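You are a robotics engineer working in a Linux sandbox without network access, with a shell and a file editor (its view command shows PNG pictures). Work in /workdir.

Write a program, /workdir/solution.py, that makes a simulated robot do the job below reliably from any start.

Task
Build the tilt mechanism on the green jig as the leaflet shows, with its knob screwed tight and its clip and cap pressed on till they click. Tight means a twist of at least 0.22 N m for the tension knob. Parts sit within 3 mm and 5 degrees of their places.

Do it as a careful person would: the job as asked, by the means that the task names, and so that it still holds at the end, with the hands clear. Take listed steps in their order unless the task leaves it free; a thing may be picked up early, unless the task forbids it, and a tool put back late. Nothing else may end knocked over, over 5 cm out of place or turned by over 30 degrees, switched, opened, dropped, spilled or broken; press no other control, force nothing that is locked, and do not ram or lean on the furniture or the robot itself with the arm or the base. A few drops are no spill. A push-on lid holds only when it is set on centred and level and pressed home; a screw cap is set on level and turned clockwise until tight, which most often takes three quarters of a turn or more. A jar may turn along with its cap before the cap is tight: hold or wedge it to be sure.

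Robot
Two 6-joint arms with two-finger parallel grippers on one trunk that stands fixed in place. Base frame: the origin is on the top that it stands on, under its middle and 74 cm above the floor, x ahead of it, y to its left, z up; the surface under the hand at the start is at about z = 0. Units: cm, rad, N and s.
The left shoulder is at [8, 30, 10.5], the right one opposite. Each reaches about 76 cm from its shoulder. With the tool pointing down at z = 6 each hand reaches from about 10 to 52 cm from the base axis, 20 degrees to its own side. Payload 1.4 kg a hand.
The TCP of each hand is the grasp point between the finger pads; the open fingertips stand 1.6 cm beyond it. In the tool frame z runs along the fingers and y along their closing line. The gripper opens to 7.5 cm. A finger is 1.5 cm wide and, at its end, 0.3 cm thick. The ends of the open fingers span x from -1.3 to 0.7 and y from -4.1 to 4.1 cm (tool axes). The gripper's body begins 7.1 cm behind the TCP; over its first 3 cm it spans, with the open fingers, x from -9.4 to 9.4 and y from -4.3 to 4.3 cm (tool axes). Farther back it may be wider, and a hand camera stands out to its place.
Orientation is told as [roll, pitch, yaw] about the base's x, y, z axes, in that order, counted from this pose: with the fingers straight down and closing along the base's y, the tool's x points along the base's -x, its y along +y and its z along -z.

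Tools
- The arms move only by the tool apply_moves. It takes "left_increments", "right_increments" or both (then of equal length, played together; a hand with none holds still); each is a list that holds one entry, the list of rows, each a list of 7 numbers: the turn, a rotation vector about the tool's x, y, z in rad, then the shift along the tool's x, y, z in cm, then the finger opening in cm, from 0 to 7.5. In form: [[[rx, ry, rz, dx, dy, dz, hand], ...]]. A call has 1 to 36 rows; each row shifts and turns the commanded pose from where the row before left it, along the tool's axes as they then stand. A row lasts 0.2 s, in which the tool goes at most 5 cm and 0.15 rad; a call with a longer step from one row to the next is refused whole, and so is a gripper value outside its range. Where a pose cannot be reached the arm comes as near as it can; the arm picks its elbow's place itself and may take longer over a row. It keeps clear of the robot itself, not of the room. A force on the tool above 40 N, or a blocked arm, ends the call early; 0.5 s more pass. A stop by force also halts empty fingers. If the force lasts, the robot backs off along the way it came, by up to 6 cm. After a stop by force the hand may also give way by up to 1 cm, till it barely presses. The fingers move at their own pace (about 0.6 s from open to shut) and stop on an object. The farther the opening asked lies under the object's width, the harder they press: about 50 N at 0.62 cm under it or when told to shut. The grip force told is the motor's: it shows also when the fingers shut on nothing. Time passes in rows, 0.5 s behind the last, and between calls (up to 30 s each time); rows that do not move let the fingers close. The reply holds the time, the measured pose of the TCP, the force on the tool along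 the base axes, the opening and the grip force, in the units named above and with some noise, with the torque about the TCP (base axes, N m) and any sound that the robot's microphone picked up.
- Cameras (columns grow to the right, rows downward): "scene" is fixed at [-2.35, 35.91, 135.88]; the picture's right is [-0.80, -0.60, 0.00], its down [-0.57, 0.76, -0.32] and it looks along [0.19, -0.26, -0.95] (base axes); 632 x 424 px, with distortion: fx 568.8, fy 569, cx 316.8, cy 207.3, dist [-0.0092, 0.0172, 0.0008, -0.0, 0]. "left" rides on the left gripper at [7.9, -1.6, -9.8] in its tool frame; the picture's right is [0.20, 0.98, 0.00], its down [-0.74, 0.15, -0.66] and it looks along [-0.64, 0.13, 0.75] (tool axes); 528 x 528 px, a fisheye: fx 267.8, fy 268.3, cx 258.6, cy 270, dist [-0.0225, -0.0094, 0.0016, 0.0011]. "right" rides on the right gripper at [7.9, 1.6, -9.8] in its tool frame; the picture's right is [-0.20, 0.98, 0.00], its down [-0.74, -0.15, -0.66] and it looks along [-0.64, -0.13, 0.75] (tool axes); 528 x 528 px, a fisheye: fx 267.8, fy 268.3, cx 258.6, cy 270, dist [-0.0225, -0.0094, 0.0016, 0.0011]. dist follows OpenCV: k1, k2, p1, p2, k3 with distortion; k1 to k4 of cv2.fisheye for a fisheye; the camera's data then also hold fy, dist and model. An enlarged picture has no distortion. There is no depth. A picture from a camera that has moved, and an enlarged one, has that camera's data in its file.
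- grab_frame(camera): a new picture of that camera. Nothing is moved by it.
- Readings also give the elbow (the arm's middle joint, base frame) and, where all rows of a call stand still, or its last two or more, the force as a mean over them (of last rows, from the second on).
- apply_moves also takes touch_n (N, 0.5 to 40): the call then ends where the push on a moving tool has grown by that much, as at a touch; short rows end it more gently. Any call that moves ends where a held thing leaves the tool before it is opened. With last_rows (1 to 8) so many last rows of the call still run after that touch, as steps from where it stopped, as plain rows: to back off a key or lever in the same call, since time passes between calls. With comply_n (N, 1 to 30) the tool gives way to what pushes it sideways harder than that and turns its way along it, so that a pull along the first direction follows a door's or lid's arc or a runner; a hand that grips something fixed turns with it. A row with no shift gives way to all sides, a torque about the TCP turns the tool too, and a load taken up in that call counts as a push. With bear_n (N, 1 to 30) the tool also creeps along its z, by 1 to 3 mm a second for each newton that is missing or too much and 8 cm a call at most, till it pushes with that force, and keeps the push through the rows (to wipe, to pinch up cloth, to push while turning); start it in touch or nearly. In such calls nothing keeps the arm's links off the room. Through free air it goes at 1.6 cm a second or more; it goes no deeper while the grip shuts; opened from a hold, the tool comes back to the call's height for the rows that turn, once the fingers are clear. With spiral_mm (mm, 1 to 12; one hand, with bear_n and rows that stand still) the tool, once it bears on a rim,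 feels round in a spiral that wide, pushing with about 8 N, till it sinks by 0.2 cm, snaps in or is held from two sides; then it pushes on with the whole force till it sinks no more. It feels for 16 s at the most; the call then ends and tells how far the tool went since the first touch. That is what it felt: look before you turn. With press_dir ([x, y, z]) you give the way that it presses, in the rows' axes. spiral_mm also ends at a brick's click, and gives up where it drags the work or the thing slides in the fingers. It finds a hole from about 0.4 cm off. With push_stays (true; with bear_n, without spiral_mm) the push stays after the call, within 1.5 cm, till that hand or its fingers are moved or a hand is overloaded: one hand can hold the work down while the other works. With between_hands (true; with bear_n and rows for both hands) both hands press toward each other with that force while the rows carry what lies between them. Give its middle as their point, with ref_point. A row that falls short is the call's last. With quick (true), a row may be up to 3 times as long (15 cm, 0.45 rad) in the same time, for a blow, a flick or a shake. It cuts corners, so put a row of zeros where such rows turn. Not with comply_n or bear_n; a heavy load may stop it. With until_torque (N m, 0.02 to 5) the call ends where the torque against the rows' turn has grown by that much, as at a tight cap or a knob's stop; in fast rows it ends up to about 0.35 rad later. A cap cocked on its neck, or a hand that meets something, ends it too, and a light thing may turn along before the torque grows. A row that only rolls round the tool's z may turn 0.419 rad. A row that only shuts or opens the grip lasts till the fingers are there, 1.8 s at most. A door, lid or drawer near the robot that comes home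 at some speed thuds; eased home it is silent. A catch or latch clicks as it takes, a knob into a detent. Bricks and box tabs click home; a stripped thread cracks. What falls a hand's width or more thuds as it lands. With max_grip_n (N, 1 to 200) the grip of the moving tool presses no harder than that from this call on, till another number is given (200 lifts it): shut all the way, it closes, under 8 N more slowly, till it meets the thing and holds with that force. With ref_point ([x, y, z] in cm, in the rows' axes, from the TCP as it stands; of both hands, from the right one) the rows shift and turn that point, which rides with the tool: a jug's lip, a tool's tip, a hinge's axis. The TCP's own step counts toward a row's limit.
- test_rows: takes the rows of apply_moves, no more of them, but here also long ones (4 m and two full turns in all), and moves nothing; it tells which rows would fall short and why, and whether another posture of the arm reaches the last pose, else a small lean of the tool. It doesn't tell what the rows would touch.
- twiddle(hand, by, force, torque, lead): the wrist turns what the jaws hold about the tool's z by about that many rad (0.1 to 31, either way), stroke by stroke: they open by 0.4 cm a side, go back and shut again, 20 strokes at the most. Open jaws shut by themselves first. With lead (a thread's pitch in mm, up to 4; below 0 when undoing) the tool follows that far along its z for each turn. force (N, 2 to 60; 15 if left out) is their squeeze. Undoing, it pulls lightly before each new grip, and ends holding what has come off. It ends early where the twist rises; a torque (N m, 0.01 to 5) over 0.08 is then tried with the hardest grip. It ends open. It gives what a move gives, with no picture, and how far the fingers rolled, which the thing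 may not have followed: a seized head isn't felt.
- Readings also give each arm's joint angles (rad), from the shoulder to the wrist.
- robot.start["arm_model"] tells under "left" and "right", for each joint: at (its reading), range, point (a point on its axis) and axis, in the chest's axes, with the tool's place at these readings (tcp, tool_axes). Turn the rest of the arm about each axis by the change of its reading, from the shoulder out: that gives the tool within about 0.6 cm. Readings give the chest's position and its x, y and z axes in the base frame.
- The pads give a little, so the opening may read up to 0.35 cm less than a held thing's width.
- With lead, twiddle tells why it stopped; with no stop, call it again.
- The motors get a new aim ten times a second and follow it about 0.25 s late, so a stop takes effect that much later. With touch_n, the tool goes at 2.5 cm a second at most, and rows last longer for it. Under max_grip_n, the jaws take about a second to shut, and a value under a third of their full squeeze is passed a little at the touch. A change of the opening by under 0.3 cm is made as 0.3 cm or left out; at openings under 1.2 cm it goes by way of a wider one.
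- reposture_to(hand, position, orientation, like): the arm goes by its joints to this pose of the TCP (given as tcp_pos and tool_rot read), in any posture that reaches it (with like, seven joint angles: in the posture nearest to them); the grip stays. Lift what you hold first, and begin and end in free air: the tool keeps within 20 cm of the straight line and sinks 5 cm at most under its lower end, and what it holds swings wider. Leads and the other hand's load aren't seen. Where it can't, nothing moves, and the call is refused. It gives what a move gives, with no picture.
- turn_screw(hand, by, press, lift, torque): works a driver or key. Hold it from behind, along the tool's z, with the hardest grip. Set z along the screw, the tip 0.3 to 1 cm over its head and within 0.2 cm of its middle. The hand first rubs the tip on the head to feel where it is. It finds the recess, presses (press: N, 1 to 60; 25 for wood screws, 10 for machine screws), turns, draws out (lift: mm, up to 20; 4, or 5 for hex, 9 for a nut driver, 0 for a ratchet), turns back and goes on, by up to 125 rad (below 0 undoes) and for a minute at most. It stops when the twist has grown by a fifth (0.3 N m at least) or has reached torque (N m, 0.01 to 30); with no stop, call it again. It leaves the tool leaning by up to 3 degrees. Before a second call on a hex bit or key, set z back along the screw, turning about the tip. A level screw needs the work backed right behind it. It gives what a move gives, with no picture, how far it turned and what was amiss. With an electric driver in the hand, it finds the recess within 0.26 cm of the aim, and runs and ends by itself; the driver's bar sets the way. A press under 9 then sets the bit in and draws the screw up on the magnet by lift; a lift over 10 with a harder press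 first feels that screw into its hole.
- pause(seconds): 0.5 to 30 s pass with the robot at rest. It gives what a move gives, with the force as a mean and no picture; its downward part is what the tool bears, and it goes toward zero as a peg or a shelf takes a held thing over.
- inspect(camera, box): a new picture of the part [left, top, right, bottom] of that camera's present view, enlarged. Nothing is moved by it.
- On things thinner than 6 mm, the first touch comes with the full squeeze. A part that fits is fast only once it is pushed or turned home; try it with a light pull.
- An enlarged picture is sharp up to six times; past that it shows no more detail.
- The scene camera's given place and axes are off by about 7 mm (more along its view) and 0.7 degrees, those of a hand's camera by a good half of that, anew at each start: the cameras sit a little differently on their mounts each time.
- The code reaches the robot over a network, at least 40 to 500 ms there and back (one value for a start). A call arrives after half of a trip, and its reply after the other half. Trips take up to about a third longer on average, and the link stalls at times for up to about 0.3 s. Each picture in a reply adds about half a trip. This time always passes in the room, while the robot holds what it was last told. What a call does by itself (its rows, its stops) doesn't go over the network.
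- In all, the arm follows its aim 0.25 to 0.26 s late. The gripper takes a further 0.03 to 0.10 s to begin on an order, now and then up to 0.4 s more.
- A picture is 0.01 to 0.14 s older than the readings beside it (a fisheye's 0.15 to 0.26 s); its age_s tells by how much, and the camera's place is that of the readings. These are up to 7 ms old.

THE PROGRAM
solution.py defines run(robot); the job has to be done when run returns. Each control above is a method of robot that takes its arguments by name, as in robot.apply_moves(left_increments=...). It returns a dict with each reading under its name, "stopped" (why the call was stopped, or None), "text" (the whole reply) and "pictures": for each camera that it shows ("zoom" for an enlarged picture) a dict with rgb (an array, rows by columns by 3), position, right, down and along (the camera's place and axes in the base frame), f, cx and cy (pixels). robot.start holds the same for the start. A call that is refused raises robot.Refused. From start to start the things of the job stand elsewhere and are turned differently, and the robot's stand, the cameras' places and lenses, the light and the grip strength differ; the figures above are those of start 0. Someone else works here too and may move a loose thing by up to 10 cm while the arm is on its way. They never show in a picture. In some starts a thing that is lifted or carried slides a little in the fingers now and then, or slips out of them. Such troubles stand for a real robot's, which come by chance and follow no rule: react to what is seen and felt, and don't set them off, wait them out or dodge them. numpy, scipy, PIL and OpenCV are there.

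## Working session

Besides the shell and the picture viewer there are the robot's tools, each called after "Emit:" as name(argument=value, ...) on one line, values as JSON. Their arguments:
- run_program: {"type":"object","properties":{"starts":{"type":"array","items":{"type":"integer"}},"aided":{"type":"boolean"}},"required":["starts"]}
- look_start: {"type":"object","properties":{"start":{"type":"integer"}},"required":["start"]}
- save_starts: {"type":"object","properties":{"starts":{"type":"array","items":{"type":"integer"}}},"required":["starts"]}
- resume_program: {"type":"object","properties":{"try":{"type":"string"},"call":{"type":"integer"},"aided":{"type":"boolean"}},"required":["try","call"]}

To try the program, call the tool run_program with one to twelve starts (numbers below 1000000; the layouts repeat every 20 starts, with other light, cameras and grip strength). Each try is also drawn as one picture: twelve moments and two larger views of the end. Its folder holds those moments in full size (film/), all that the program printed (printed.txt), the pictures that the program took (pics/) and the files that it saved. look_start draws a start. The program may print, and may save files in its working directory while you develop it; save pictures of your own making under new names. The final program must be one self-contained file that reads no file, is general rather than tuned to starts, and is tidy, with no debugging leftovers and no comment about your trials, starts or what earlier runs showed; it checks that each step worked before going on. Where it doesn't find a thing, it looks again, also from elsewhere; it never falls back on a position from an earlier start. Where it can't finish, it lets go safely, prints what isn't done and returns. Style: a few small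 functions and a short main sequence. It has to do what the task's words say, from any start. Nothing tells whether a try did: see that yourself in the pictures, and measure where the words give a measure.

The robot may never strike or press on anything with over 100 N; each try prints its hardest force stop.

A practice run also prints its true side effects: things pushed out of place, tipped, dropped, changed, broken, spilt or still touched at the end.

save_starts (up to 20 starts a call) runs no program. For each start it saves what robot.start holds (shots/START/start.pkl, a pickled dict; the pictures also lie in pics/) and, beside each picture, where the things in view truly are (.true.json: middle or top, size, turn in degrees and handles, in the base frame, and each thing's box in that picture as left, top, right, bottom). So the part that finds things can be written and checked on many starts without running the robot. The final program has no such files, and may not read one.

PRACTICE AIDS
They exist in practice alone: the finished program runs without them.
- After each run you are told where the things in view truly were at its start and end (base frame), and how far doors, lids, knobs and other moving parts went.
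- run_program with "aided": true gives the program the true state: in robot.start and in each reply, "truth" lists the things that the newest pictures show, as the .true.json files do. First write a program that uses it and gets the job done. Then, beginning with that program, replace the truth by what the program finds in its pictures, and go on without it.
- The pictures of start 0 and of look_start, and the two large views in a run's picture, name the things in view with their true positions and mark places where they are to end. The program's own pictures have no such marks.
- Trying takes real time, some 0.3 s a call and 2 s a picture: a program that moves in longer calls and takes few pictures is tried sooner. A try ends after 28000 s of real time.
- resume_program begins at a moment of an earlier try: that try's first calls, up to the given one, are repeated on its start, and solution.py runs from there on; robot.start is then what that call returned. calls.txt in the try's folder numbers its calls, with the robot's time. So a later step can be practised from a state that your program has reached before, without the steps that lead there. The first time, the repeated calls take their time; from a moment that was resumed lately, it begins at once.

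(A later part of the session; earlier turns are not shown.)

```bash
cd /workdir/src; cat a_geo.py b_vis.py
```

```text
"""Builds the chair tilt mechanism on the green jig, with both arms and model-based vision.

Lengths are in cm, angles in rad. A pose is a 4 x 4 matrix. Once the jig is found, all poses
are told in its frame: the origin on the table under its middle, x away from the robot, z up.
"""
import functools
import itertools
import re

import cv2
import numpy as np
from scipy.linalg import block_diag
from scipy.optimize import least_squares
from scipy.spatial import ConvexHull
from scipy.spatial.transform import Rotation

inv = np.linalg.inv
norm = np.linalg.norm
X, Y, Z = np.eye(3)
DOWN = np.diag([-1.0, 1.0, -1.0])


class Trouble(Exception):
    """A step did not work out."""


class Impasse(Trouble):
    """A thorough search has brought nothing, so that trying again will hardly help."""


# ---------------------------------------------------------------- poses

def rot(vector):
    return cv2.Rodrigues(np.asarray(vector, float))[0]


def rotvec(frames):
    return Rotation.from_matrix(frames[..., :3, :3].reshape(-1, 3, 3)).as_rotvec().reshape(*frames.shape[:-2], 3)


def pose(place=(0, 0, 0), axes=np.eye(3)):
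    result = np.eye(4)
    result[:3, :3], result[:3, 3] = axes, place
    return result


def flat(place=(0, 0, 0), yaw=0.0):
    return pose(place, rot(Z * yaw))


def carry(frame, points):
    return np.asarray(points, float) @ frame[:3, :3].T + frame[:3, 3]


def shifted(frames, shift):
    result = np.array(frames)
    result[..., :3, 3] += shift
    return result


def nudged(frame, step):
    """The pose turned by step[:3] about its own origin and shifted by step[3:], in the outer axes."""
    return pose(frame[:3, 3] + step[3:], rot(step[:3]) @ frame[:3, :3])


def pivoted(point, turn):
    """The motion that turns by this rotation vector about a point."""
    return pose(point, rot(turn)) @ pose(-np.asarray(point))


def yawed(frame, turns):
    return [frame @ flat(yaw=turn) for turn in turns]


def gap(start, goal):
    """The step that nudges start into goal."""
    turn = rotvec(goal[..., :3, :3] @ np.swapaxes(start[..., :3, :3], -1, -2))
    return np.concatenate([turn, goal[..., :3, 3] - start[..., :3, 3]], axis=-1)


def heading(frame):
    return np.arctan2(frame[1, 0] - frame[0, 1], frame[0, 0] + frame[1, 1])


def wrap(angle, period=2 * np.pi):
    return (angle + period / 2) % period - period / 2


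def unit(vector):
    return vector / max(norm(vector), 1e-9)


def squared(columns):
    """The rotation nearest to these three axes."""
    left, _, right = np.linalg.svd(np.transpose(columns))
    return left @ right


def hand_pose(place, yaw=0.0, lean=0.0):
    """A tool pose whose fingers point down, leaning ahead about their closing line."""
    return pose(place, rot(Z * yaw) @ rot(-Y * lean) @ DOWN)


# ---------------------------------------------------------------- shapes

class Shape:
    """Edges to be matched in pictures, and convex solids that hide them."""

    def __init__(self):
        self.marks = np.zeros((0, 9))
        self.tubes, self.walls, self.faces, self.solids, self.hulls, self.skin = [], [], [], [], [], np.zeros((0, 3))

    def line(self, start, end, tint=(0, 0, 0), pitch=0.3):
        """A straight edge. tint is the colour step from its right to its left, seen from above."""
        self.marks = np.vstack([self.marks, line_marks(start, end, pitch, tint)])
        return self

    def loop(self, points, tint=(0, 0, 0), pitch=0.3):
        for start, end in zip(points, np.roll(points, -1, axis=0)):
            self.line(start, end, tint, pitch)
        return self

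    def ring(self, middle, radius, axis=Z, tint=(0, 0, 0)):
        count = int(np.clip(radius * 32, 10, 48))
        spokes = circle(axis, count)
        marks = np.c_[middle + radius * spokes, np.cross(axis, spokes), np.tile(tint, (count, 1))]
        self.marks = np.vstack([self.marks, marks])
        return self

    def tube(self, start, end, radius, facing=np.zeros(3), tint=np.zeros(3)):
        """A cylinder's side, or the quarter of it that faces this way; its outline depends on the eye."""
        self.tubes.append((start, end, radius, facing, tint))
        return self

    def face(self, corners, normal):
        """A chain of edges around a flat face whose normal is as long as it is wide; they count while it looks wide."""
        rim = [line_marks(start, end, 0.1 * np.sqrt(norm(end - start))) for start, end in zip(corners, corners[1:])]
        self.faces.append((np.vstack(rim), normal))
        return self

    def pillow(self, xs, ys, zs, radius):
        """A block with rounded edges."""
        ways = np.array(list(itertools.product((-1, 1), repeat=3)))
        corners = np.array(list(itertools.product(xs, ys, zs))) - radius * ways
        for first, second in itertools.combinations(range(8), 2):
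            if (ways[first] != ways[second]).sum() == 1:
                self.tube(corners[first], corners[second], radius, ways[first] + ways[second])
        return self.solid(corners + 0.7 * radius * ways)

    def slab(self, outline, low, high, tint, pitch=0.5):
        """A slab of which only the outline shows; tint is the colour step into it."""
        for start, end in zip(outline, np.roll(outline, -1, axis=0)):
            self.walls.append([line_marks((*start, z), (*end, z), pitch, tint) for z in (low, high)])
        return self

    def solid(self, points):
        hull = ConvexHull(points)
        self.solids.append(np.unique(hull.equations.round(6), axis=0))
        self.hulls.append(hull.points)
        sides = {tuple(sorted(pair)) for corners in hull.simplices for pair in itertools.combinations(corners, 2)}
        skin = np.vstack([hull.points] + [line_marks(*hull.points[list(side)], 1.0)[:, :3] for side in sorted(sides)])
        self.skin = np.vstack([self.skin, skin[np.unique(skin.round(), axis=0, return_index=True)[1]]])
        return self

    def block(self, xs, ys, zs):
        return self.solid(np.array(list(itertools.product(xs, ys, zs)), float))

    def prism(self, outline, low, high):
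        """An upright convex prism with all its edges."""
        bottom, top = (np.c_[outline, np.full(len(outline), z)] for z in (low, high))
        for start, end in zip(bottom, top):
            self.line(start, end)
        return self.loop(bottom).loop(top).solid(np.vstack([bottom, top]))

    def round(self, profile, axis=Z, middle=(0, 0, 0)):
        """A convex body of revolution; profile lists (radius, height) from one end to the other."""
        stations = [(radius, middle + axis * height) for radius, height in profile]
        for radius, place in stations:
            self.ring(place, radius, axis)
        for (radius, start), (next_radius, end) in zip(stations, stations[1:]):
            if abs(radius - next_radius) < 0.01:
                self.tube(start, end, radius)
        return self.solid(np.vstack([place + radius * circle(axis, 16) for radius, place in stations]))

    def add(self, other, place):
        """Takes in the solids of another shape that stands at this pose."""
        self.solids += [faces @ inv(place) for faces in other.solids]
        self.skin = np.vstack([self.skin, carry(place, other.skin)])
        return self

    def edges(self, eye):
        """The marks, with the outlines of the round bodies as they are seen from eye."""
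        marks = [self.marks] + [rim for rim, normal in self.faces if normal @ unit(eye - rim[0, :3]) > 0.165]
        for foot, top in self.walls:
            way = 1 if foot[0, 4] * (eye[0] - foot[0, 0]) > foot[0, 3] * (eye[1] - foot[0, 1]) else -1
            for rim, side in ((foot, way), (top, -way)):
                if side * (eye[2] - rim[0, 2]) > 0:
                    marks.append(rim * np.repeat([1, 1, side], 3))
        for start, end, radius, facing, tint in self.tubes:
            axis = (end - start) / norm(end - start)
            toward = eye - start - axis * (axis @ (eye - start))
            share = min(radius / norm(toward), 0.99)
            toward /= norm(toward)
            for side in (-1, 1):
                out = radius * (share * toward + side * np.sqrt(1 - share ** 2) * np.cross(axis, toward))
                if out @ facing >= 0.66 * radius * norm(facing):
                    marks.append(line_marks(start + out, end + out, 0.2, side * tint))
        return np.vstack(marks)

    def distance(self, points):
        """About how far these points lie outside the solids."""
        return np.min([(points @ faces[:, :3].T + faces[:, 3]).max(axis=-1) for faces in self.solids], axis=0)

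    def hides(self, eye, points, margin):
        """Which points lie behind a solid that is grown by margin."""
        hidden = np.zeros(len(points), bool)
        for faces in self.solids:
            outside = points @ faces[:, :3].T + faces[:, 3] - margin
            rate = (eye - points) @ faces[:, :3].T
            rate[np.abs(rate) < 1e-9] = 1e-9
            cross = -outside / rate
            enter = np.where(rate < 0, cross, 0).max(axis=1, initial=0)
            leave = np.where(rate > 0, cross, 1).min(axis=1, initial=1)
            hidden |= enter < leave
        return hidden


def circle(axis, count):
    first = np.cross(axis, Y if abs(axis[1]) < 0.9 else X)
    angles = (np.arange(count)[:, None] + 0.5) * 2 * np.pi / count
    return np.cos(angles) * first + np.sin(angles) * np.cross(axis, first)


def line_marks(start, end, pitch, tint=(0, 0, 0)):
    along = np.subtract(end, start, dtype=float)
    count = max(1, int(norm(along) / pitch))
    places = start + along * (np.arange(count)[:, None] + 0.5) / count
    return np.c_[places, np.tile(np.r_[along / norm(along), tint], (count, 1))]


def rectangle(x, y, half_x, half_y, z=None):
    corners = np.array([(1, -1), (1, 1), (-1, 1), (-1, -1)]) * (half_x, half_y) + (x, y)
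    return corners if z is None else np.c_[corners, np.full(4, z)]


# ---------------------------------------------------------------- pictures

GAMMA = 1.6


class Picture:
    """One picture with its camera's pose, and the placed shapes that hide a part of it."""

    def __init__(self, data, camera, blockers=()):
        self.data, self.pose, self.blockers = data, camera, list(blockers)
        self.size = np.array(data["rgb"].shape[1::-1])
        self.light = cv2.GaussianBlur((data["rgb"].astype(np.float32) / 255) ** GAMMA, (0, 0), 0.8)
        self.tone = np.log(255 * self.light ** (1 / GAMMA) + 16)

    def pixels(self, points):
        local = (np.reshape(points, (-1, 3)) - self.pose[:3, 3]) @ self.pose[:3, :3]
        return lens_pixels(self.data, local)

    def shows(self, pixels, border=3):
        inside = ((pixels > border) & (pixels < self.size - 1 - border)).all(axis=-1)
        if self.data.get("model") == "fisheye":
            inside &= norm(pixels - self.size / 2, axis=-1) < 0.535 * self.size[0] - border
        return inside

    def scale(self, point):
        """Pixels to the cm at this point."""
        ray = point - self.pose[:3, 3]
        depth = norm(ray) if self.data.get("model") == "fisheye" else ray @ self.pose[:3, 2]
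        return self.data["f"] / max(depth, 1.0)

    def outline(self, shape, frame, blockers=()):
        """The shape's visible marks, their pixels and their normals in the picture."""
        eye = carry(inv(frame), self.pose[:3, 3])
        marks = shape.edges(eye)
        marks = marks[~shape.hides(eye, marks[:, :3], -0.045)]
        points = carry(frame, marks[:, :3])
        pixels = self.pixels(points)
        along = self.pixels(points + 0.02 * marks[:, 3:6] @ frame[:3, :3].T) - pixels
        length = norm(along, axis=1)
        good = self.shows(pixels) & (length > 0.005 * self.scale(frame[:3, 3]))
        for other, place in self.blockers + list(blockers):
            back = inv(place)
            good &= ~other.hides(carry(back, self.pose[:3, 3]), carry(back, points), 0.03)
        normals = np.c_[along[:, 1], -along[:, 0]] / np.maximum(length, 1e-9)[:, None]
        return marks[good], pixels[good], normals[good]

    def find_edges(self, pixels, normals, tints, reach):
        """Offset and strength of the best edge within reach of each pixel, along its normal."""
        step = max(0.5, reach / 12)
        offsets = np.arange(-reach - 3 * step, reach + 3.01 * step, step)
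        across = pixels[:, None] + offsets[None, :, None] * normals[:, None]
        along = np.c_[-normals[:, 1], normals[:, 0]][:, None]
        light = sum(sample(self.light, across + side * along) for side in (-2, 0, 2)) / 3
        tone = np.log(255 * light ** (1 / GAMMA) + 16)
        change, offsets = tone[:, 3:] - tone[:, :-3], (offsets[3:] + offsets[:-3]) / 2
        strength = np.where(tints.any(axis=1)[:, None], np.einsum("nsc,nc->ns", change, tints), norm(change, axis=2))
        slope = norm(light[:, 3:] - light[:, :-3], axis=2)
        before, here, after = slope[:, :-2], slope[:, 1:-1], slope[:, 2:]
        peak = np.where((here > before) & (here >= after), np.maximum(strength[:, 1:-1], 0), 0)
        rows = np.arange(len(pixels))
        best = np.argmax(np.sqrt(peak) * np.exp(-(offsets[1:-1] / reach) ** 2), axis=1)
        before, here, after = before[rows, best], here[rows, best], after[rows, best]
        fine = np.clip(0.5 * (before - after) / np.minimum(before - 2 * here + after, -1e-6), -0.5, 0.5)
        return offsets[1:-1][best] + fine * step, peak[rows, best]


def shoot(robot, name, camera, point, radius, blockers=()):
    """A new picture of the camera that stands at this pose: the whole one, or enlarged around a point."""
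    if point is None:
        return Picture(robot.grab_frame(camera=name)["pictures"][name], camera, blockers)
    lens, local = robot.start["pictures"][name], carry(inv(camera), [point])
    size = np.array(lens["rgb"].shape[1::-1])
    half = np.clip(lens["f"] * radius / norm(local), size.min() / 12, size.min() / 3)
    middle = np.clip(lens_pixels(lens, local)[0], half, size - half)
    box = np.r_[middle - half, middle + half].round().astype(int).tolist()
    return Picture(robot.inspect(camera=name, box=box)["pictures"]["zoom"], camera, blockers)


def camera_pose(data):
    return pose(data["position"], squared([data["right"], data["down"], data["along"]]))


def lens_pixels(lens, local):
    """Pixels of points that are given in the camera's axes."""
    k = lens.get("dist", np.zeros(5))
    if lens.get("model") == "fisheye":
        radius = norm(local[:, :2], axis=1) + 1e-9
        angle = np.arctan2(radius, local[:, 2])
        stretch = angle * np.polyval([k[3], k[2], k[1], k[0], 1], np.minimum(angle, 1.3) ** 2) / radius
        plane = local[:, :2] * stretch[:, None]
    else:
        plane = local[:, :2] / np.maximum(local[:, 2:], 0.01)
        square = np.minimum((plane ** 2).sum(axis=1, keepdims=True), 1.0)
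        plane = plane * (1 + k[0] * square + k[1] * square ** 2) + 2 * plane * (plane @ [[k[3]], [k[2]]]) \
            + square * [k[3], k[2]]
    return plane * [lens["f"], lens.get("fy", lens["f"])] + [lens["cx"], lens["cy"]]


def sample(image, pixels):
    return cv2.remap(image, pixels.astype(np.float32), None, cv2.INTER_LINEAR, borderMode=cv2.BORDER_REPLICATE)


# ---------------------------------------------------------------- fitting shapes to pictures

class Fit:
    """A fitted pose, the share of the visible marks that lie on edges, and the pose's covariance."""

    def __init__(self, frame, share=0.0, count=0, covariance=np.eye(6)):
        self.pose, self.share, self.count, self.covariance = frame, share, count, covariance


def merit(fit):
    return fit.count * fit.share


def refine(shape, pictures, frame, spread, reaches, blockers=(), anchor=None):
    """Moves the shape's edges onto the pictures' edges; spread is the pose's uncertainty about anchor."""
    anchor = frame if anchor is None else anchor
    spread = np.asarray(spread, float)
    prior = np.diag(spread ** -2.0) if spread.ndim == 1 else inv(spread)
    for reach in reaches:
        matches = []
        for picture in pictures:
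            marks, pixels, normals = picture.outline(shape, frame, blockers)
            if len(marks):
                window = max(2.0, reach * picture.scale(frame[:3, 3]))
                offsets, strength = picture.find_edges(pixels, normals, marks[:, 6:], window)
                weight = np.clip((strength - 0.015) / 0.06, 0, 1)
                matches.append((picture, marks[:, :3], pixels + offsets[:, None] * normals, normals, weight, window))
        if not matches:
            return Fit(frame)
        for _ in range(3):
            normal, pull, hits = prior.copy(), -prior @ gap(anchor, frame), []
            for picture, points, targets, normals, weight, window in matches:
                def misses(step):
                    return ((picture.pixels(carry(nudged(frame, step), points)) - targets) * normals).sum(axis=1)
                miss = misses(np.zeros(6))
                slopes = np.array([(misses(step) - miss) / 1e-4 for step in 1e-4 * np.eye(6)]).T
                slack = max(0.6, 0.3 * window)
                trust = weight / (1 + (miss / slack) ** 2) ** 2 / (3 * slack) ** 2
                normal += slopes.T @ (slopes * trust[:, None])
                pull -= slopes.T @ (miss * trust)
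                hits.append(weight * (np.abs(miss) < max(1.0, 0.025 * picture.scale(frame[:3, 3]))))
            frame = nudged(frame, np.linalg.solve(normal, pull))
    hits = np.concatenate(hits)
    return Fit(frame, hits.mean(), hits.sum(), inv(normal))


def slide(shape, picture, frames, reach, grain, blockers=(), keep=3):
    """Slides each pose's outline over the picture, shrunk to grain pixels a cm; the best matches, best first."""
    place = frames[0][:3, 3]
    shrink = min(1.0, grain / picture.scale(place))
    tone = cv2.resize(picture.tone, None, fx=shrink, fy=shrink, interpolation=cv2.INTER_AREA)
    span = int(reach * picture.scale(place) * shrink) + 1
    maps = np.pad(edge_maps(tone), ((0, 0), (span + 1,) * 2, (span + 1,) * 2))
    found = []
    for frame in frames:
        marks, pixels, normals = picture.outline(shape, frame, blockers)
        if len(marks) < 10:
            continue
        votes = np.zeros((2 * span + 1,) * 2, np.float32)
        cells = np.round((pixels + 0.5) * shrink + 0.5).astype(int)
        for (column, row), way in zip(cells, way_index(normals)):
            votes += maps[way, row:row + 2 * span + 1, column:column + 2 * span + 1]
        row, column = np.unravel_index(np.argmax(votes), votes.shape)
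        shift = np.array([column - span, row - span]) / shrink
        found.append((votes.max() / len(marks), frame, carry(frame, marks[:, :3].mean(axis=0)), shift))
    return [dragged(picture, *match) for _, *match in sorted(found, key=lambda item: -item[0])[:keep]]


def dragged(picture, frame, point, shift):
    """The pose moved across the line of sight so that point shifts by these pixels."""
    ray = point - picture.pose[:3, 3]
    goal, move = picture.pixels(point)[0] + shift, np.zeros(3)
    for _ in range(3):
        here = picture.pixels(point + move)[0]
        slopes = (picture.pixels(point + move + 0.01 * np.eye(3)) - here).T / 0.01
        move += np.linalg.solve(np.vstack([slopes, ray]), np.r_[goal - here, 0])
    return shifted(frame, move)


def edge_maps(tone):
    """For each of eight directions, how clearly an edge runs across it, from 0 to 1."""
    across, down = (cv2.Sobel(tone, cv2.CV_32F, *order) / 8 for order in ((1, 0), (0, 1)))
    total = np.sqrt((across ** 2 + down ** 2).sum(axis=2)) + 1e-6
    maps = []
    for angle in np.arange(8) * np.pi / 8:
        part = norm(across * np.cos(angle) + down * np.sin(angle), axis=2)
        maps.append(part / (part + 0.05) * (part / total) ** 6)
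    return np.array([cv2.GaussianBlur(one, (0, 0), 0.6) for one in maps], np.float32)


def way_index(normals):
    return np.round(np.arctan2(normals[:, 1], normals[:, 0]) * 8 / np.pi).astype(int) % 8


def locate(shape, pictures, guess, spread, reach, variants=(), blockers=()):
    """Searches the first picture within reach of the guess and its variants, then fits the shape to all pictures."""
    ray = guess[:3, 3] - pictures[0].pose[:3, 3]
    depth = 0.6 * reach * ray / norm(ray)
    starts = [shifted(start, way * depth) for way in (0, -1, 1) for start in (guess, *variants)]
    starts = [guess] + slide(shape, pictures[0], starts, reach, max(12.0, 25.0 / reach), blockers)
    reaches = [max(0.05, min(reach / 4, 1.0) * 0.65 ** step) for step in range(7)]
    return max((refine(shape, pictures, start, spread, reaches, blockers, guess) for start in starts),
               key=merit)
```

```bash
cd /workdir/src; cat g_cell.py h_hand.py
```

```text
# ---------------------------------------------------------------- the work cell

SURE = 0.75
EMPTY = 0.3
LEAST_SHARE = {JIG: 0.4, STOP: 0.55, LEVER: 0.45, HOUSING: 0.45, PIN: 0.45, CLIP: 0.5, CUP: 0.55, SPRING: 0.45, DISC: 0.6,
               KNOB: 0.38, CAP: 0.4}
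SEARCH_ORDER = [PIN, CLIP, SPRING, CAP, HOUSING, KNOB, LEVER, CUP, DISC, STOP]


class SceneCamera:
    name, height_error = "scene", 0.15

    def __init__(self, robot):
        self.robot, self.pose = robot, camera_pose(robot.start["pictures"]["scene"])

    def look(self, point=None, radius=0.0):
        return shoot(self.robot, self.name, self.pose, point, radius)


class Cell:
    """The arms, the scene camera, the part in hand, and where everything else is believed to be."""

    def __init__(self, robot):
        self.arms, self.scene = [Arm(robot, "left"), Arm(robot, "right")], SceneCamera(robot)
        self.base, self.places, self.fixtures = np.eye(4), {}, {ROBOT: np.eye(4)}
        self.fallen, self.hunches, self.decoys = set(), [], []
        self.before = self.load = None

    def take_origin(self, jig):
        """From now on, tells all poses in the jig's frame."""
        self.base = inv(flat(jig[:3, 3] * (1, 1, 0), heading(jig)))
        self.places, self.fixtures = {JIG: np.eye(4)}, {ROBOT: self.base}
        self.scene.pose = self.base @ self.scene.pose
        for arm in self.arms:
            arm.base = self.base

    def remember(self, thing, place):
        """Notes where a thing is; the pin in its rest also tells where to look for the clip."""
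        self.places[thing] = place
        if thing is PIN and PIN not in self.fallen:
            self.fixtures[REST], self.places[CLIP] = place, place @ pose(SLOT)

    def doubt(self, thing):
        """Forgets where the thing was believed to be, and is wary of finding it just there again."""
        self.decoys.append(self.places.pop(thing))

    def shapes(self, but=None):
        return [(thing.shape, place) for thing, place in self.places.items() if thing is not but]

    def obstacles(self, but=None):
        """The table and all that is known to be on it, as one shape."""
        world = Shape()
        world.solids.append(np.array([[0, 0, 1.0, 0]]))
        for shape, place in self.shapes(but) + list(self.fixtures.items()):
            world.add(shape, place)
        return world

    def travel(self, arm, goal):
        """Moves the other arm out of the way and this one to the goal."""
        for other in self.arms:
            if other is not arm:
                self.park(other)
        self.swing(arm, goal)

    def visit(self, arm, goal):
        """Takes the open hand to a place to look from; tells whether it got there."""
        if arm.grip < 7.5:
            arm.fingers(7.5)
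        try:
            self.travel(arm, goal)
        except Trouble:
            return False
        arm.rest()
        return True

    def swing(self, arm, goal):
        load = [(self.load.part.shape, self.load.held)] if self.load and self.load.arm is arm else []
        for _ in range(2):
            free = arm.swing(route(arm, goal, load, self.obstacles()))
            if load and arm.width < EMPTY:
                raise Trouble(f"the {self.load.part.name} has slipped out of the fingers")
            if free:
                return
        arm.taboos.append(goal)
        raise Trouble(f"the {arm.name} arm is held up on its way")

    def park(self, arm):
        goal = arm.base @ hand_pose((8, 52 * arm.side, 17), 1.45 * arm.side, 0.2)
        if norm(gap(arm.tool, goal)[3:]) > 6:
            self.swing(arm, goal)


def view_of(cell, arm, point):
    """A tool pose from which the hand camera looks down on this point, or None."""
    out = point - carry(arm.base, arm.chain.points[0])
    for height, lean in itertools.product((30, 26, 22), (0.2, 0.35, 0.05, 0.5, -0.1, 0.65)):
        axes = hand_pose(Z, np.arctan2(out[1], out[0]), lean)[:3, :3]
        ray = axes @ (-0.25, 0, 0.97)
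        tool = pose(point + ray * height / ray[2] - axes @ arm.given_mount[:3, 3], axes)
        room = min(clearance([tool], hand_shapes(arm, 7.5), cell.obstacles())[0], tool[2, 3] - 10)
        if room > 4 and arm.reach(tool)[1] > 0.08 and arm.can_take([tool]):
            return tool
    return None


def lookouts(cell):
    """Yields cameras that overlook the table: the scene camera, then the hands' cameras from place to place."""
    for arm in cell.arms:
        cell.park(arm)
    arm.rest()
    yield cell.scene
    for arm in cell.arms:
        for x, y in ((22, 48), (46, 42), (28, 26), (48, 20), (38, 2), (18, 8)):
            tool = view_of(cell, arm, carry(cell.base, (x, y * arm.side, 0)))
            if tool is not None and cell.visit(arm, tool):
                yield arm


def take_stock(cell, part):
    """Keeps a picture of everything but this part, so that it stands out if it falls."""
    cell.before = picture = next(lookouts(cell)).look()
    for hull in part.shape.hulls if part in cell.places else ():
        paint(picture.tone, [picture.pixels(carry(cell.places[part], hull))[:, ::-1]])


def search(cell, camera, thing, near=None):
    """Looks closely near a pose and at the likely places in the camera's view; the thing's pose, or None.

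    A find that is weak, or that has misled before, is only noted as a hunch.
    """
    fallen = thing in cell.fallen
    known = masks = cell.shapes(thing) + [item for item in cell.fixtures.items() if item[0] is not REST]

    def fit_near(guess):
        if fallen and (thing.disorder(guess) or not thing.lying):
            fit = examine_fallen(camera, thing, guess, known, cell.obstacles(thing), guess is near)
        else:
            fit = examine(camera, thing, guess, known)
        return fit if fit.count > 12 else Fit(guess)

    best, least = Fit(None) if near is None else fit_near(near), LEAST_SHARE[thing]
    if best.share > (least if fallen else SURE):
        return best.pose
    picture, contrast = camera.look(), 2.0
    if fallen and camera is cell.scene:
        blank_out(picture, cell.before, cell.base)
        masks, least, contrast = [], 0.8 * least, 1.0
        dump_scene(picture)
    rest = thing.tipped(thing.falls.rests[0]) if fallen else pose(thing.lying * Z)
    for score, guess in guesses(thing, rest, picture, cell.base, masks, contrast):
        if near is not None and norm(carry(guess, thing.middle) - carry(near, thing.middle)) > 14:
            continue
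        note("guess", thing.name, float(score), guess[:3, 3])
        fit = fit_near(guess)
        if score * fit.share > 0.4 * least and all(norm(gap(decoy, fit.pose)[3:]) > 0.4 for decoy in cell.decoys):
            best = max(best, fit, key=lambda one: one.share)
        elif fit.share > least:
            cell.hunches.append((score * fit.share, thing, fit.pose))
        if best.share > (least if fallen else SURE):
            break
    expected = near is not None and norm(gap(near, best.pose)[3:]) < 1.5
    return best.pose if best.share > least * (0.75 if expected else 1) else None


def spot(cell, things, camera):
    """Searches this camera's view for the things that have no place yet; tells whether all have one now."""
    for thing in things:
        place = None if thing in cell.places else search(cell, camera, thing)
        if place is not None:
            cell.remember(thing, place)
    return all(thing in cell.places for thing in things)


def find(cell, things, cameras):
    """Searches with one camera after another until all these things have a place; the best hunches are the last resort."""
    cell.hunches = []
    if not all(thing in cell.places for thing in things) and not any(spot(cell, things, camera) for camera in cameras):
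        for _, thing, place in sorted(cell.hunches, key=lambda hunch: -hunch[0]):
            if thing not in cell.places:
                note("HUNCH", thing.name, place[:3, 3])
                cell.remember(thing, place)


def survey(cell):
    """Finds the jig, what stands behind it and the parts, as far as the scene camera shows them."""
    find(cell, [JIG], (cell.scene for _ in lookouts(cell)))
    if JIG not in cell.places:
        raise Trouble("the green jig is nowhere to be seen")
    cell.take_origin(cell.places[JIG])
    judge.base = cell.base
    fit = locate(JIG.shape, [cell.scene.look(np.zeros(3), 18)], np.eye(4), [0.012] * 3 + [1.5] * 3, 2.0)
    note("scene jig", fit.share, gap(np.eye(4), fit.pose))
    if fit.share > LEAST_SHARE[JIG]:
        cell.scene.pose = inv(fit.pose) @ cell.scene.pose
    picture = cell.scene.look()
    fit = locate(LEAFLET, [picture], pose(24 * X), [0.01, 0.01, 0.1, 15, 15, 0.5], 16,
                 yawed(pose(24 * X), (-0.12, -0.08, -0.04, 0.04, 0.08, 0.12)))
    note("leaflet", fit.share, fit.pose[:3, 3])
    if fit.share > 0.35:
        cell.fixtures[LEAFLET] = fit.pose
    cell.fixtures[cartons(picture, cell.base, cell.shapes() + list(cell.fixtures.items()))] = cell.base
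    spot(cell, SEARCH_ORDER, cell.scene)


def study_fingers(arm):
    """Finds how the hand camera sits, from pictures of the fingers."""
    for opening in (2.0, 4.0, 6.0):
        arm.fingers(opening)
        arm.rest()
        pictures = [Picture(picture.data, arm.given_mount) for picture in (arm.look(arm.tool[:3, 3], 4.5), arm.look())]
        fit = locate(hand_shape(round(arm.width, 2), arm.side), pictures, np.eye(4), [0.007] * 3 + [0.8] * 3, 1.6)
        note("fingers", arm.name, fit.share, gap(np.eye(4), fit.pose), arm.width)
        arm.finger_fit = max(fit, arm.finger_fit or fit, key=lambda one: one.share)
    arm.calibrate()


def viewpoints(cell, arm, count):
    """Tool poses from which the jig is seen, as unlike each other as the arm allows."""
    bearing = np.arctan2(*-carry(arm.base, arm.chain.points[0])[1::-1])
    tools = []
    for yaw, lean, roll, height in itertools.product((0, -0.5, 0.5, -1.0, 1.0), (0.35, 0.1, 0.55), (0, -0.3, 0.3), (24, 28)):
        axes = hand_pose(Z, bearing + yaw, lean)[:3, :3] @ rot(X * roll)
        ray = axes @ (-0.36, 0, 0.93)
        tools.append(pose(ray * height / ray[2] - axes @ arm.given_mount[:3, 3], axes))
    tools = np.array(tools)
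    joints, slack = arm.reach(tools)
    good = (slack > 0.08) & (tools[:, 2, 3] > 13) & (clearance(tools, hand_shapes(arm, 7.5), cell.obstacles()) > 4.5)
    if not good.any():
        raise Trouble(f"the {arm.name} hand can't get over the jig")
    tools, joints, chosen = tools[good], joints[good], [0]
    while len(chosen) < count:
        chosen.append(np.argmax(norm(joints[:, None] - joints[chosen], axis=2).min(axis=1)))
    return tools[chosen]


def study_jig(cell, arm):
    """Calibrates the arm on several views of the jig."""
    for tool in viewpoints(cell, arm, 12):
        if arm.reach(tool)[1] < 0.03 or not cell.visit(arm, tool):
            continue
        picture = arm.look()
        reach = 6.0 if len(arm.views) < 3 else 3.0
        fit = locate(JIG.shape, [picture], np.eye(4), [0.1] * 3 + [3.0] * 3, reach, yawed(np.eye(4), (-0.07, 0.07)))
        note("view", arm.name, fit.share, gap(np.eye(4), fit.pose))
        if fit.share > 0.6:
            arm.views.append((arm.joints, inv(fit.pose) @ picture.pose))
            arm.calibrate()
        if len(arm.views) == 7:
            break
    if len(arm.views) < 4:
        raise Trouble(f"the {arm.name} camera doesn't see the jig")


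# ---------------------------------------------------------------- handling a part

STIFFNESS = 12.0
PADS = np.array([0.2, 0.0, 1.0])
NOSE = {PIN: 8.25 * X}
FIXED = np.r_[[0.02] * 3, [0.5] * 3]
IN_HAND = np.array([0.01, 0.03, 0.02, 0.15, 0.03, 0.1])
SLID = np.array([0.02, 0.15, 0.04, 0.6, 0.05, 0.6])


def sight(cell, arm, part, guess, reach):
    """Fits a part near its guessed pose in new pictures of the hand camera."""
    arm.rest()
    pictures = close_ups(arm, part, guess, reach)
    spread = part.spread(guess, arm.height_error)
    fit = locate(as_seen(part, guess), pictures, guess, spread, reach, blockers=cell.shapes(part))
    fit.pose = part.turned_like(fit.pose, guess)
    note("sight", part.name, fit.share, fit.count, gap(guess, fit.pose), fit.pose[2, 3])
    show(pictures[-1], (part.shape, fit.pose))
    return fit


def grip_spread(tool, place, spread):
    """The covariance of a held part's pose, from a spread that is told about the pads, in the tool's axes."""
    link = np.kron(np.eye(2), tool[:3, :3])
    link[3:, :3] = np.cross(tool[:3, :3].T, place[:3, 3] - carry(tool, PADS)).T
    return link @ np.diag(spread ** 2) @ link.T


class Load:
    """A part in a hand: its pose in the tool's frame, where it is to go, and the jig's pose as that arm sees it."""

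    def __init__(self, part, plan, origin):
        self.part, self.arm, self.hold, self.goal, self.seats = part, plan.arm, plan.hold, plan.goal, plan.seats
        held = inv(self.arm.tool) @ origin @ plan.tilt
        self.held = self.taken = shifted(held, -Y * carry(held, plan.hold.point)[1])
        self.jig, self.origin, self.grasp, self.arm.sounds = np.eye(4), origin @ plan.tilt, inv(held), []

    @property
    def pose(self):
        return self.arm.tool @ self.held

    @property
    def clicked(self):
        """Whether the part has snapped in, and hasn't popped out again."""
        return "snap" in "".join(self.arm.sounds).split("pop")[-1]

    def tool_at(self, shift):
        """The tool's pose when the part is this far from its goal."""
        return self.jig @ shifted(self.goal, shift) @ inv(self.held)

    def offset(self):
        return gap(self.jig @ self.goal, self.pose)[3:] @ self.jig[:3, :3]

    def left(self):
        """How far the part still has to go along its way."""
        return -self.offset() @ self.part.way

    def astray(self):
        return norm(np.cross(self.offset(), self.part.way))

    def check(self):
        if not 0.8 * self.hold.width - 0.1 < self.arm.width < self.hold.width + 0.4:
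            raise Trouble(f"the {self.part.name} isn't between the fingers")

    def refit(self, pictures, others):
        """Finds how the part sits in the fingers; only a clearly better fit shows that it has slid."""
        shape, tool = self.part.shape, self.arm.tool
        taken = tool @ self.taken
        fit = refine(shape, pictures, self.pose, grip_spread(tool, taken, IN_HAND), (0.15, 0.1, 0.06, 0.05), others, taken)
        angles = (0.05, 0.12, 0.2, 0.3, 0.42, 0.55, 0.7, 0.85)[:8 if self.part.size > 4 else 3]
        swung = [tool @ pivoted(PADS, angle * way) @ self.held for angle in angles for way in (Y, -Y)]
        slid = locate(shape, pictures, self.pose, grip_spread(tool, self.pose, SLID), 0.9, swung, others)
        has_slid = merit(slid) > 1.2 * merit(fit) + 8
        note("   refit", fit.share, fit.count, gap(self.taken, inv(tool) @ fit.pose), "slid", slid.share, slid.count, gap(self.taken, inv(tool) @ slid.pose), "TAKEN" * bool(has_slid))
        self.held = inv(tool) @ (slid if has_slid else fit).pose
        if has_slid:
            self.taken = self.held
        if norm(rotvec(self.grasp @ self.held)) > 0.35:
            raise Trouble(f"the {self.part.name} has swung round in the fingers")


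def hover(cell, part, due):
    """Brings a hand over the part; where it has been moved, finds it again and plans anew."""
    for _ in range(6):
        find(cell, [part], lookouts(cell))
        if part not in cell.places:
            raise Impasse(f"the {part.name} is nowhere to be seen")
        expected = cell.places[part]
        plan = plan_carry(cell.arms, part, expected, cell.obstacles(part), due)
        if plan is None:
            note("NO PLAN", part.name, expected[:3, 3], part.disorder(expected))
            cell.doubt(part)
            continue
        arm = plan.arm
        note("plan", part.name, plan.cost, plan.arm.name, plan.hold.width, plan.play, heading(cell.places[part] @ plan.grasp @ pose(axes=DOWN)), np.arccos(-plan.grasp[2, 2]), plan.goal[:3, 3], rotvec(plan.tilt), 'goal tilt', np.arccos(np.clip(plan.goal[2, 2], -1, 1)), plan.seats)
        arm.fingers(plan.hold.width + plan.play)
        cell.travel(arm, withdrawn(arm, plan.tool_on(expected)))
        arm.rest()
        place = search(cell, arm, part, expected)
        if place is None:
            cell.doubt(part)
            continue
        cell.remember(part, part.turned_like(place, expected))
        note("hover", gap(expected, cell.places[part]))
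        moved = norm(gap(expected, cell.places[part]) * [12, 12, 12, 1, 1, 1])
        if moved < 2.5 and part.disorder(place) == part.disorder(expected):
            return plan
    raise Impasse(f"the {part.name} lies where no hand gets at it")


def pick(cell, part, plan):
    """Takes up the part that the hand is over."""
    arm, place = plan.arm, cell.places[part]
    for back, within in ((2.0, 0.3), (0.0, 0.1)):
        arm.settle(backed(plan.tool_on(place), back), within)
        fit = sight(cell, arm, part, place, 0.6)
        if fit.share < 0.25 or norm(gap(place, fit.pose)[3:]) > 1.0:
            raise Trouble(f"the {part.name} is no longer under the hand")
        place = fit.pose
    arm.settle(plan.tool_on(place), 0.2)
    if norm(arm.error(plan.tool_on(place))[3:]) > 1.0:
        raise Trouble(f"the hand doesn't get down to the {part.name}")
    if arm.force[2] > TOUCH:
        arm.move(np.r_[0, 0, 0, (arm.force[2] - 4) / STIFFNESS * Z])
    load = Load(part, plan, place)
    arm.fingers(0, max_grip_n=plan.hold.force)
    arm.rest()
    note("grip", arm.width, arm.reply[arm.name + "_gripper_force"], arm.force, load.held[:3, 3])
    if arm.width < EMPTY:
        cell.doubt(part)
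    load.check()
    cell.load = load
    arm.glide(shifted(arm.tool, lift_off(part, place, cell.obstacles(part))))
    arm.rest()
    load.check()
    del cell.places[part]
    pictures = close_ups(arm, part, load.pose, 0.5)
    load.refit(pictures, cell.shapes())
    show(pictures[-1], (part.shape, load.pose))
    return load


def let_go(cell):
    """Opens the fingers a little and draws them back."""
    load, cell.load = cell.load, None
    load.arm.fingers(load.hold.width + 0.9, max_grip_n=200)
    cell.places[load.part] = load.goal
    load.arm.glide(withdrawn(load.arm, load.arm.tool))


def set_down(cell, place):
    """Puts the held part down at this place off the jig; where it has swung, the table turns it back."""
    load = cell.load
    hanging = -carry(place @ load.grasp @ load.held, load.part.shape.skin)[:, 2].min()
    load.goal, load.jig = place, np.eye(4)
    if hanging > 0.7 or load.arm.solve(load.tool_at(RAISE * Z))[1] < 0.02:
        load.held = inv(load.grasp)
    cell.travel(load.arm, load.tool_at((RAISE + max(0.0, hanging)) * Z))
    load.arm.glide(load.tool_at(0.8 * Z))
    load.arm.settle(load.tool_at(0.1 * Z), 0.2, pace=0.4)
    let_go(cell)
    if place[2, 2] < 0.99 and place[2, 3] < 3:
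        cell.places[load.part] = load.part.laid(place)


def observe(cell, load, point):
    """Finds the jig and the held part in new pictures."""
    arm, part = load.arm, load.part
    arm.rest()
    load.check()
    pictures = [arm.look(), arm.look(point, 4.0)]
    others = [(shape, load.jig @ place) for shape, place in cell.shapes(JIG)]
    seen = refine(JIG.shape, pictures, load.jig, FIXED, (0.4, 0.25, 0.15, 0.1, 0.06, 0.05), others + [(part.shape, load.pose)])
    load.jig = seen.pose
    note("   jig", seen.share, seen.count, gap(np.eye(4), load.jig))
    load.refit(pictures if part.size > 4 else pictures[::-1], [(shape, load.jig @ place) for shape, place in cell.shapes()])
    load.pictures = pictures


def align(cell, load, shift):
    """Brings the held part near its goal plus shift, by sight."""
    for _ in range(4):
        observe(cell, load, carry(load.jig @ shifted(load.goal, shift), NOSE.get(load.part, 0 * X)))
        miss = gap(load.arm.tool, load.tool_at(shift))
        note("align", "miss", miss, judge(load.part, load.pose, load.jig))
        if norm(miss * [8, 8, 8, 1, 1, 1]) < 0.3:
            break
        load.arm.settle(load.tool_at(shift), 0.15, pace=0.7)
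    show(load.pictures[1], (JIG.shape, load.jig), (load.part.shape, load.pose)); show(load.pictures[0], (JIG.shape, load.jig), (load.part.shape, load.pose)); del load.pictures


def rub(arm, way, angle, reach):
    """Moves the hand to and fro across the way that it pushes."""
    across = rot(way * angle) @ circle(way, 1)[0]
    arm.play([shifted(arm.aim, reach * np.sin(row * np.pi / 4) * across) for row in range(1, 9)])


def slide_in(load, aside, until):
    """Steers the part to its mouth and feeds it on till it is that far from its seat, with a few rubs where it catches."""
    arm, way = load.arm, load.part.way
    ahead, lag = arm.error(shifted(arm.tool, way))[3:], 0.4 + 0.45 * norm(way[:2])
    hanging, rubs = min(0.0, gap(arm.reading, arm.aim)[3:] @ ahead), 0
    for _ in range(70):
        load.check()
        left, behind = load.left(), gap(arm.reading, arm.aim)[3:] @ ahead - hanging
        note("   push", left, "lag", behind, "off", gap(load.jig @ load.goal, load.pose), arm.force, arm.width)
        patience = 1 if left < until + 0.3 else 2 if left > load.part.mouth - 0.4 else 6
        if left < until + 0.1 or (behind > lag and rubs >= patience) or load.astray() > 1.3:
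            break
        if behind > lag:
            rub(arm, ahead / norm(ahead), 1.57 * rubs + 0.5 * (rubs // 2), 0.3 + 0.04 * rubs)
            rubs += 1
        elif left > load.part.mouth + 0.1:
            arm.move(np.r_[0, 0, 0, 0.2 * ahead] + 0.6 * arm.error(load.tool_at(aside - left * way)), 0.3)
        else:
            arm.move(np.r_[0, 0, 0, ahead * min(0.5, lag + 0.15 - behind)], 0.3)
    return left < until + 0.5


def press(load, most, far):
    """Pushes the part's way till it clicks, the tool has gone that far, trails its command by most or slides aside."""
    arm, way = load.arm, load.part.way
    start, ahead = arm.tool, arm.error(shifted(arm.tool, way))[3:]
    for _ in range(30):
        behind, gone = gap(arm.reading, arm.aim)[3:] @ ahead, gap(start, arm.tool)[3:]
        note("   press", gone @ way, far, "lag", behind, "off", gap(start, arm.tool), arm.force, arm.width)
        aside = gone - way * (gone @ way)
        if behind > most or gone @ way > far or norm(aside) > 0.9 or load.clicked:
            break
        if not arm.move(arm.error(shifted(arm.tool, 0.3 * way - 0.6 * aside * (norm(aside) > 0.25))), 0.3):
            break
```

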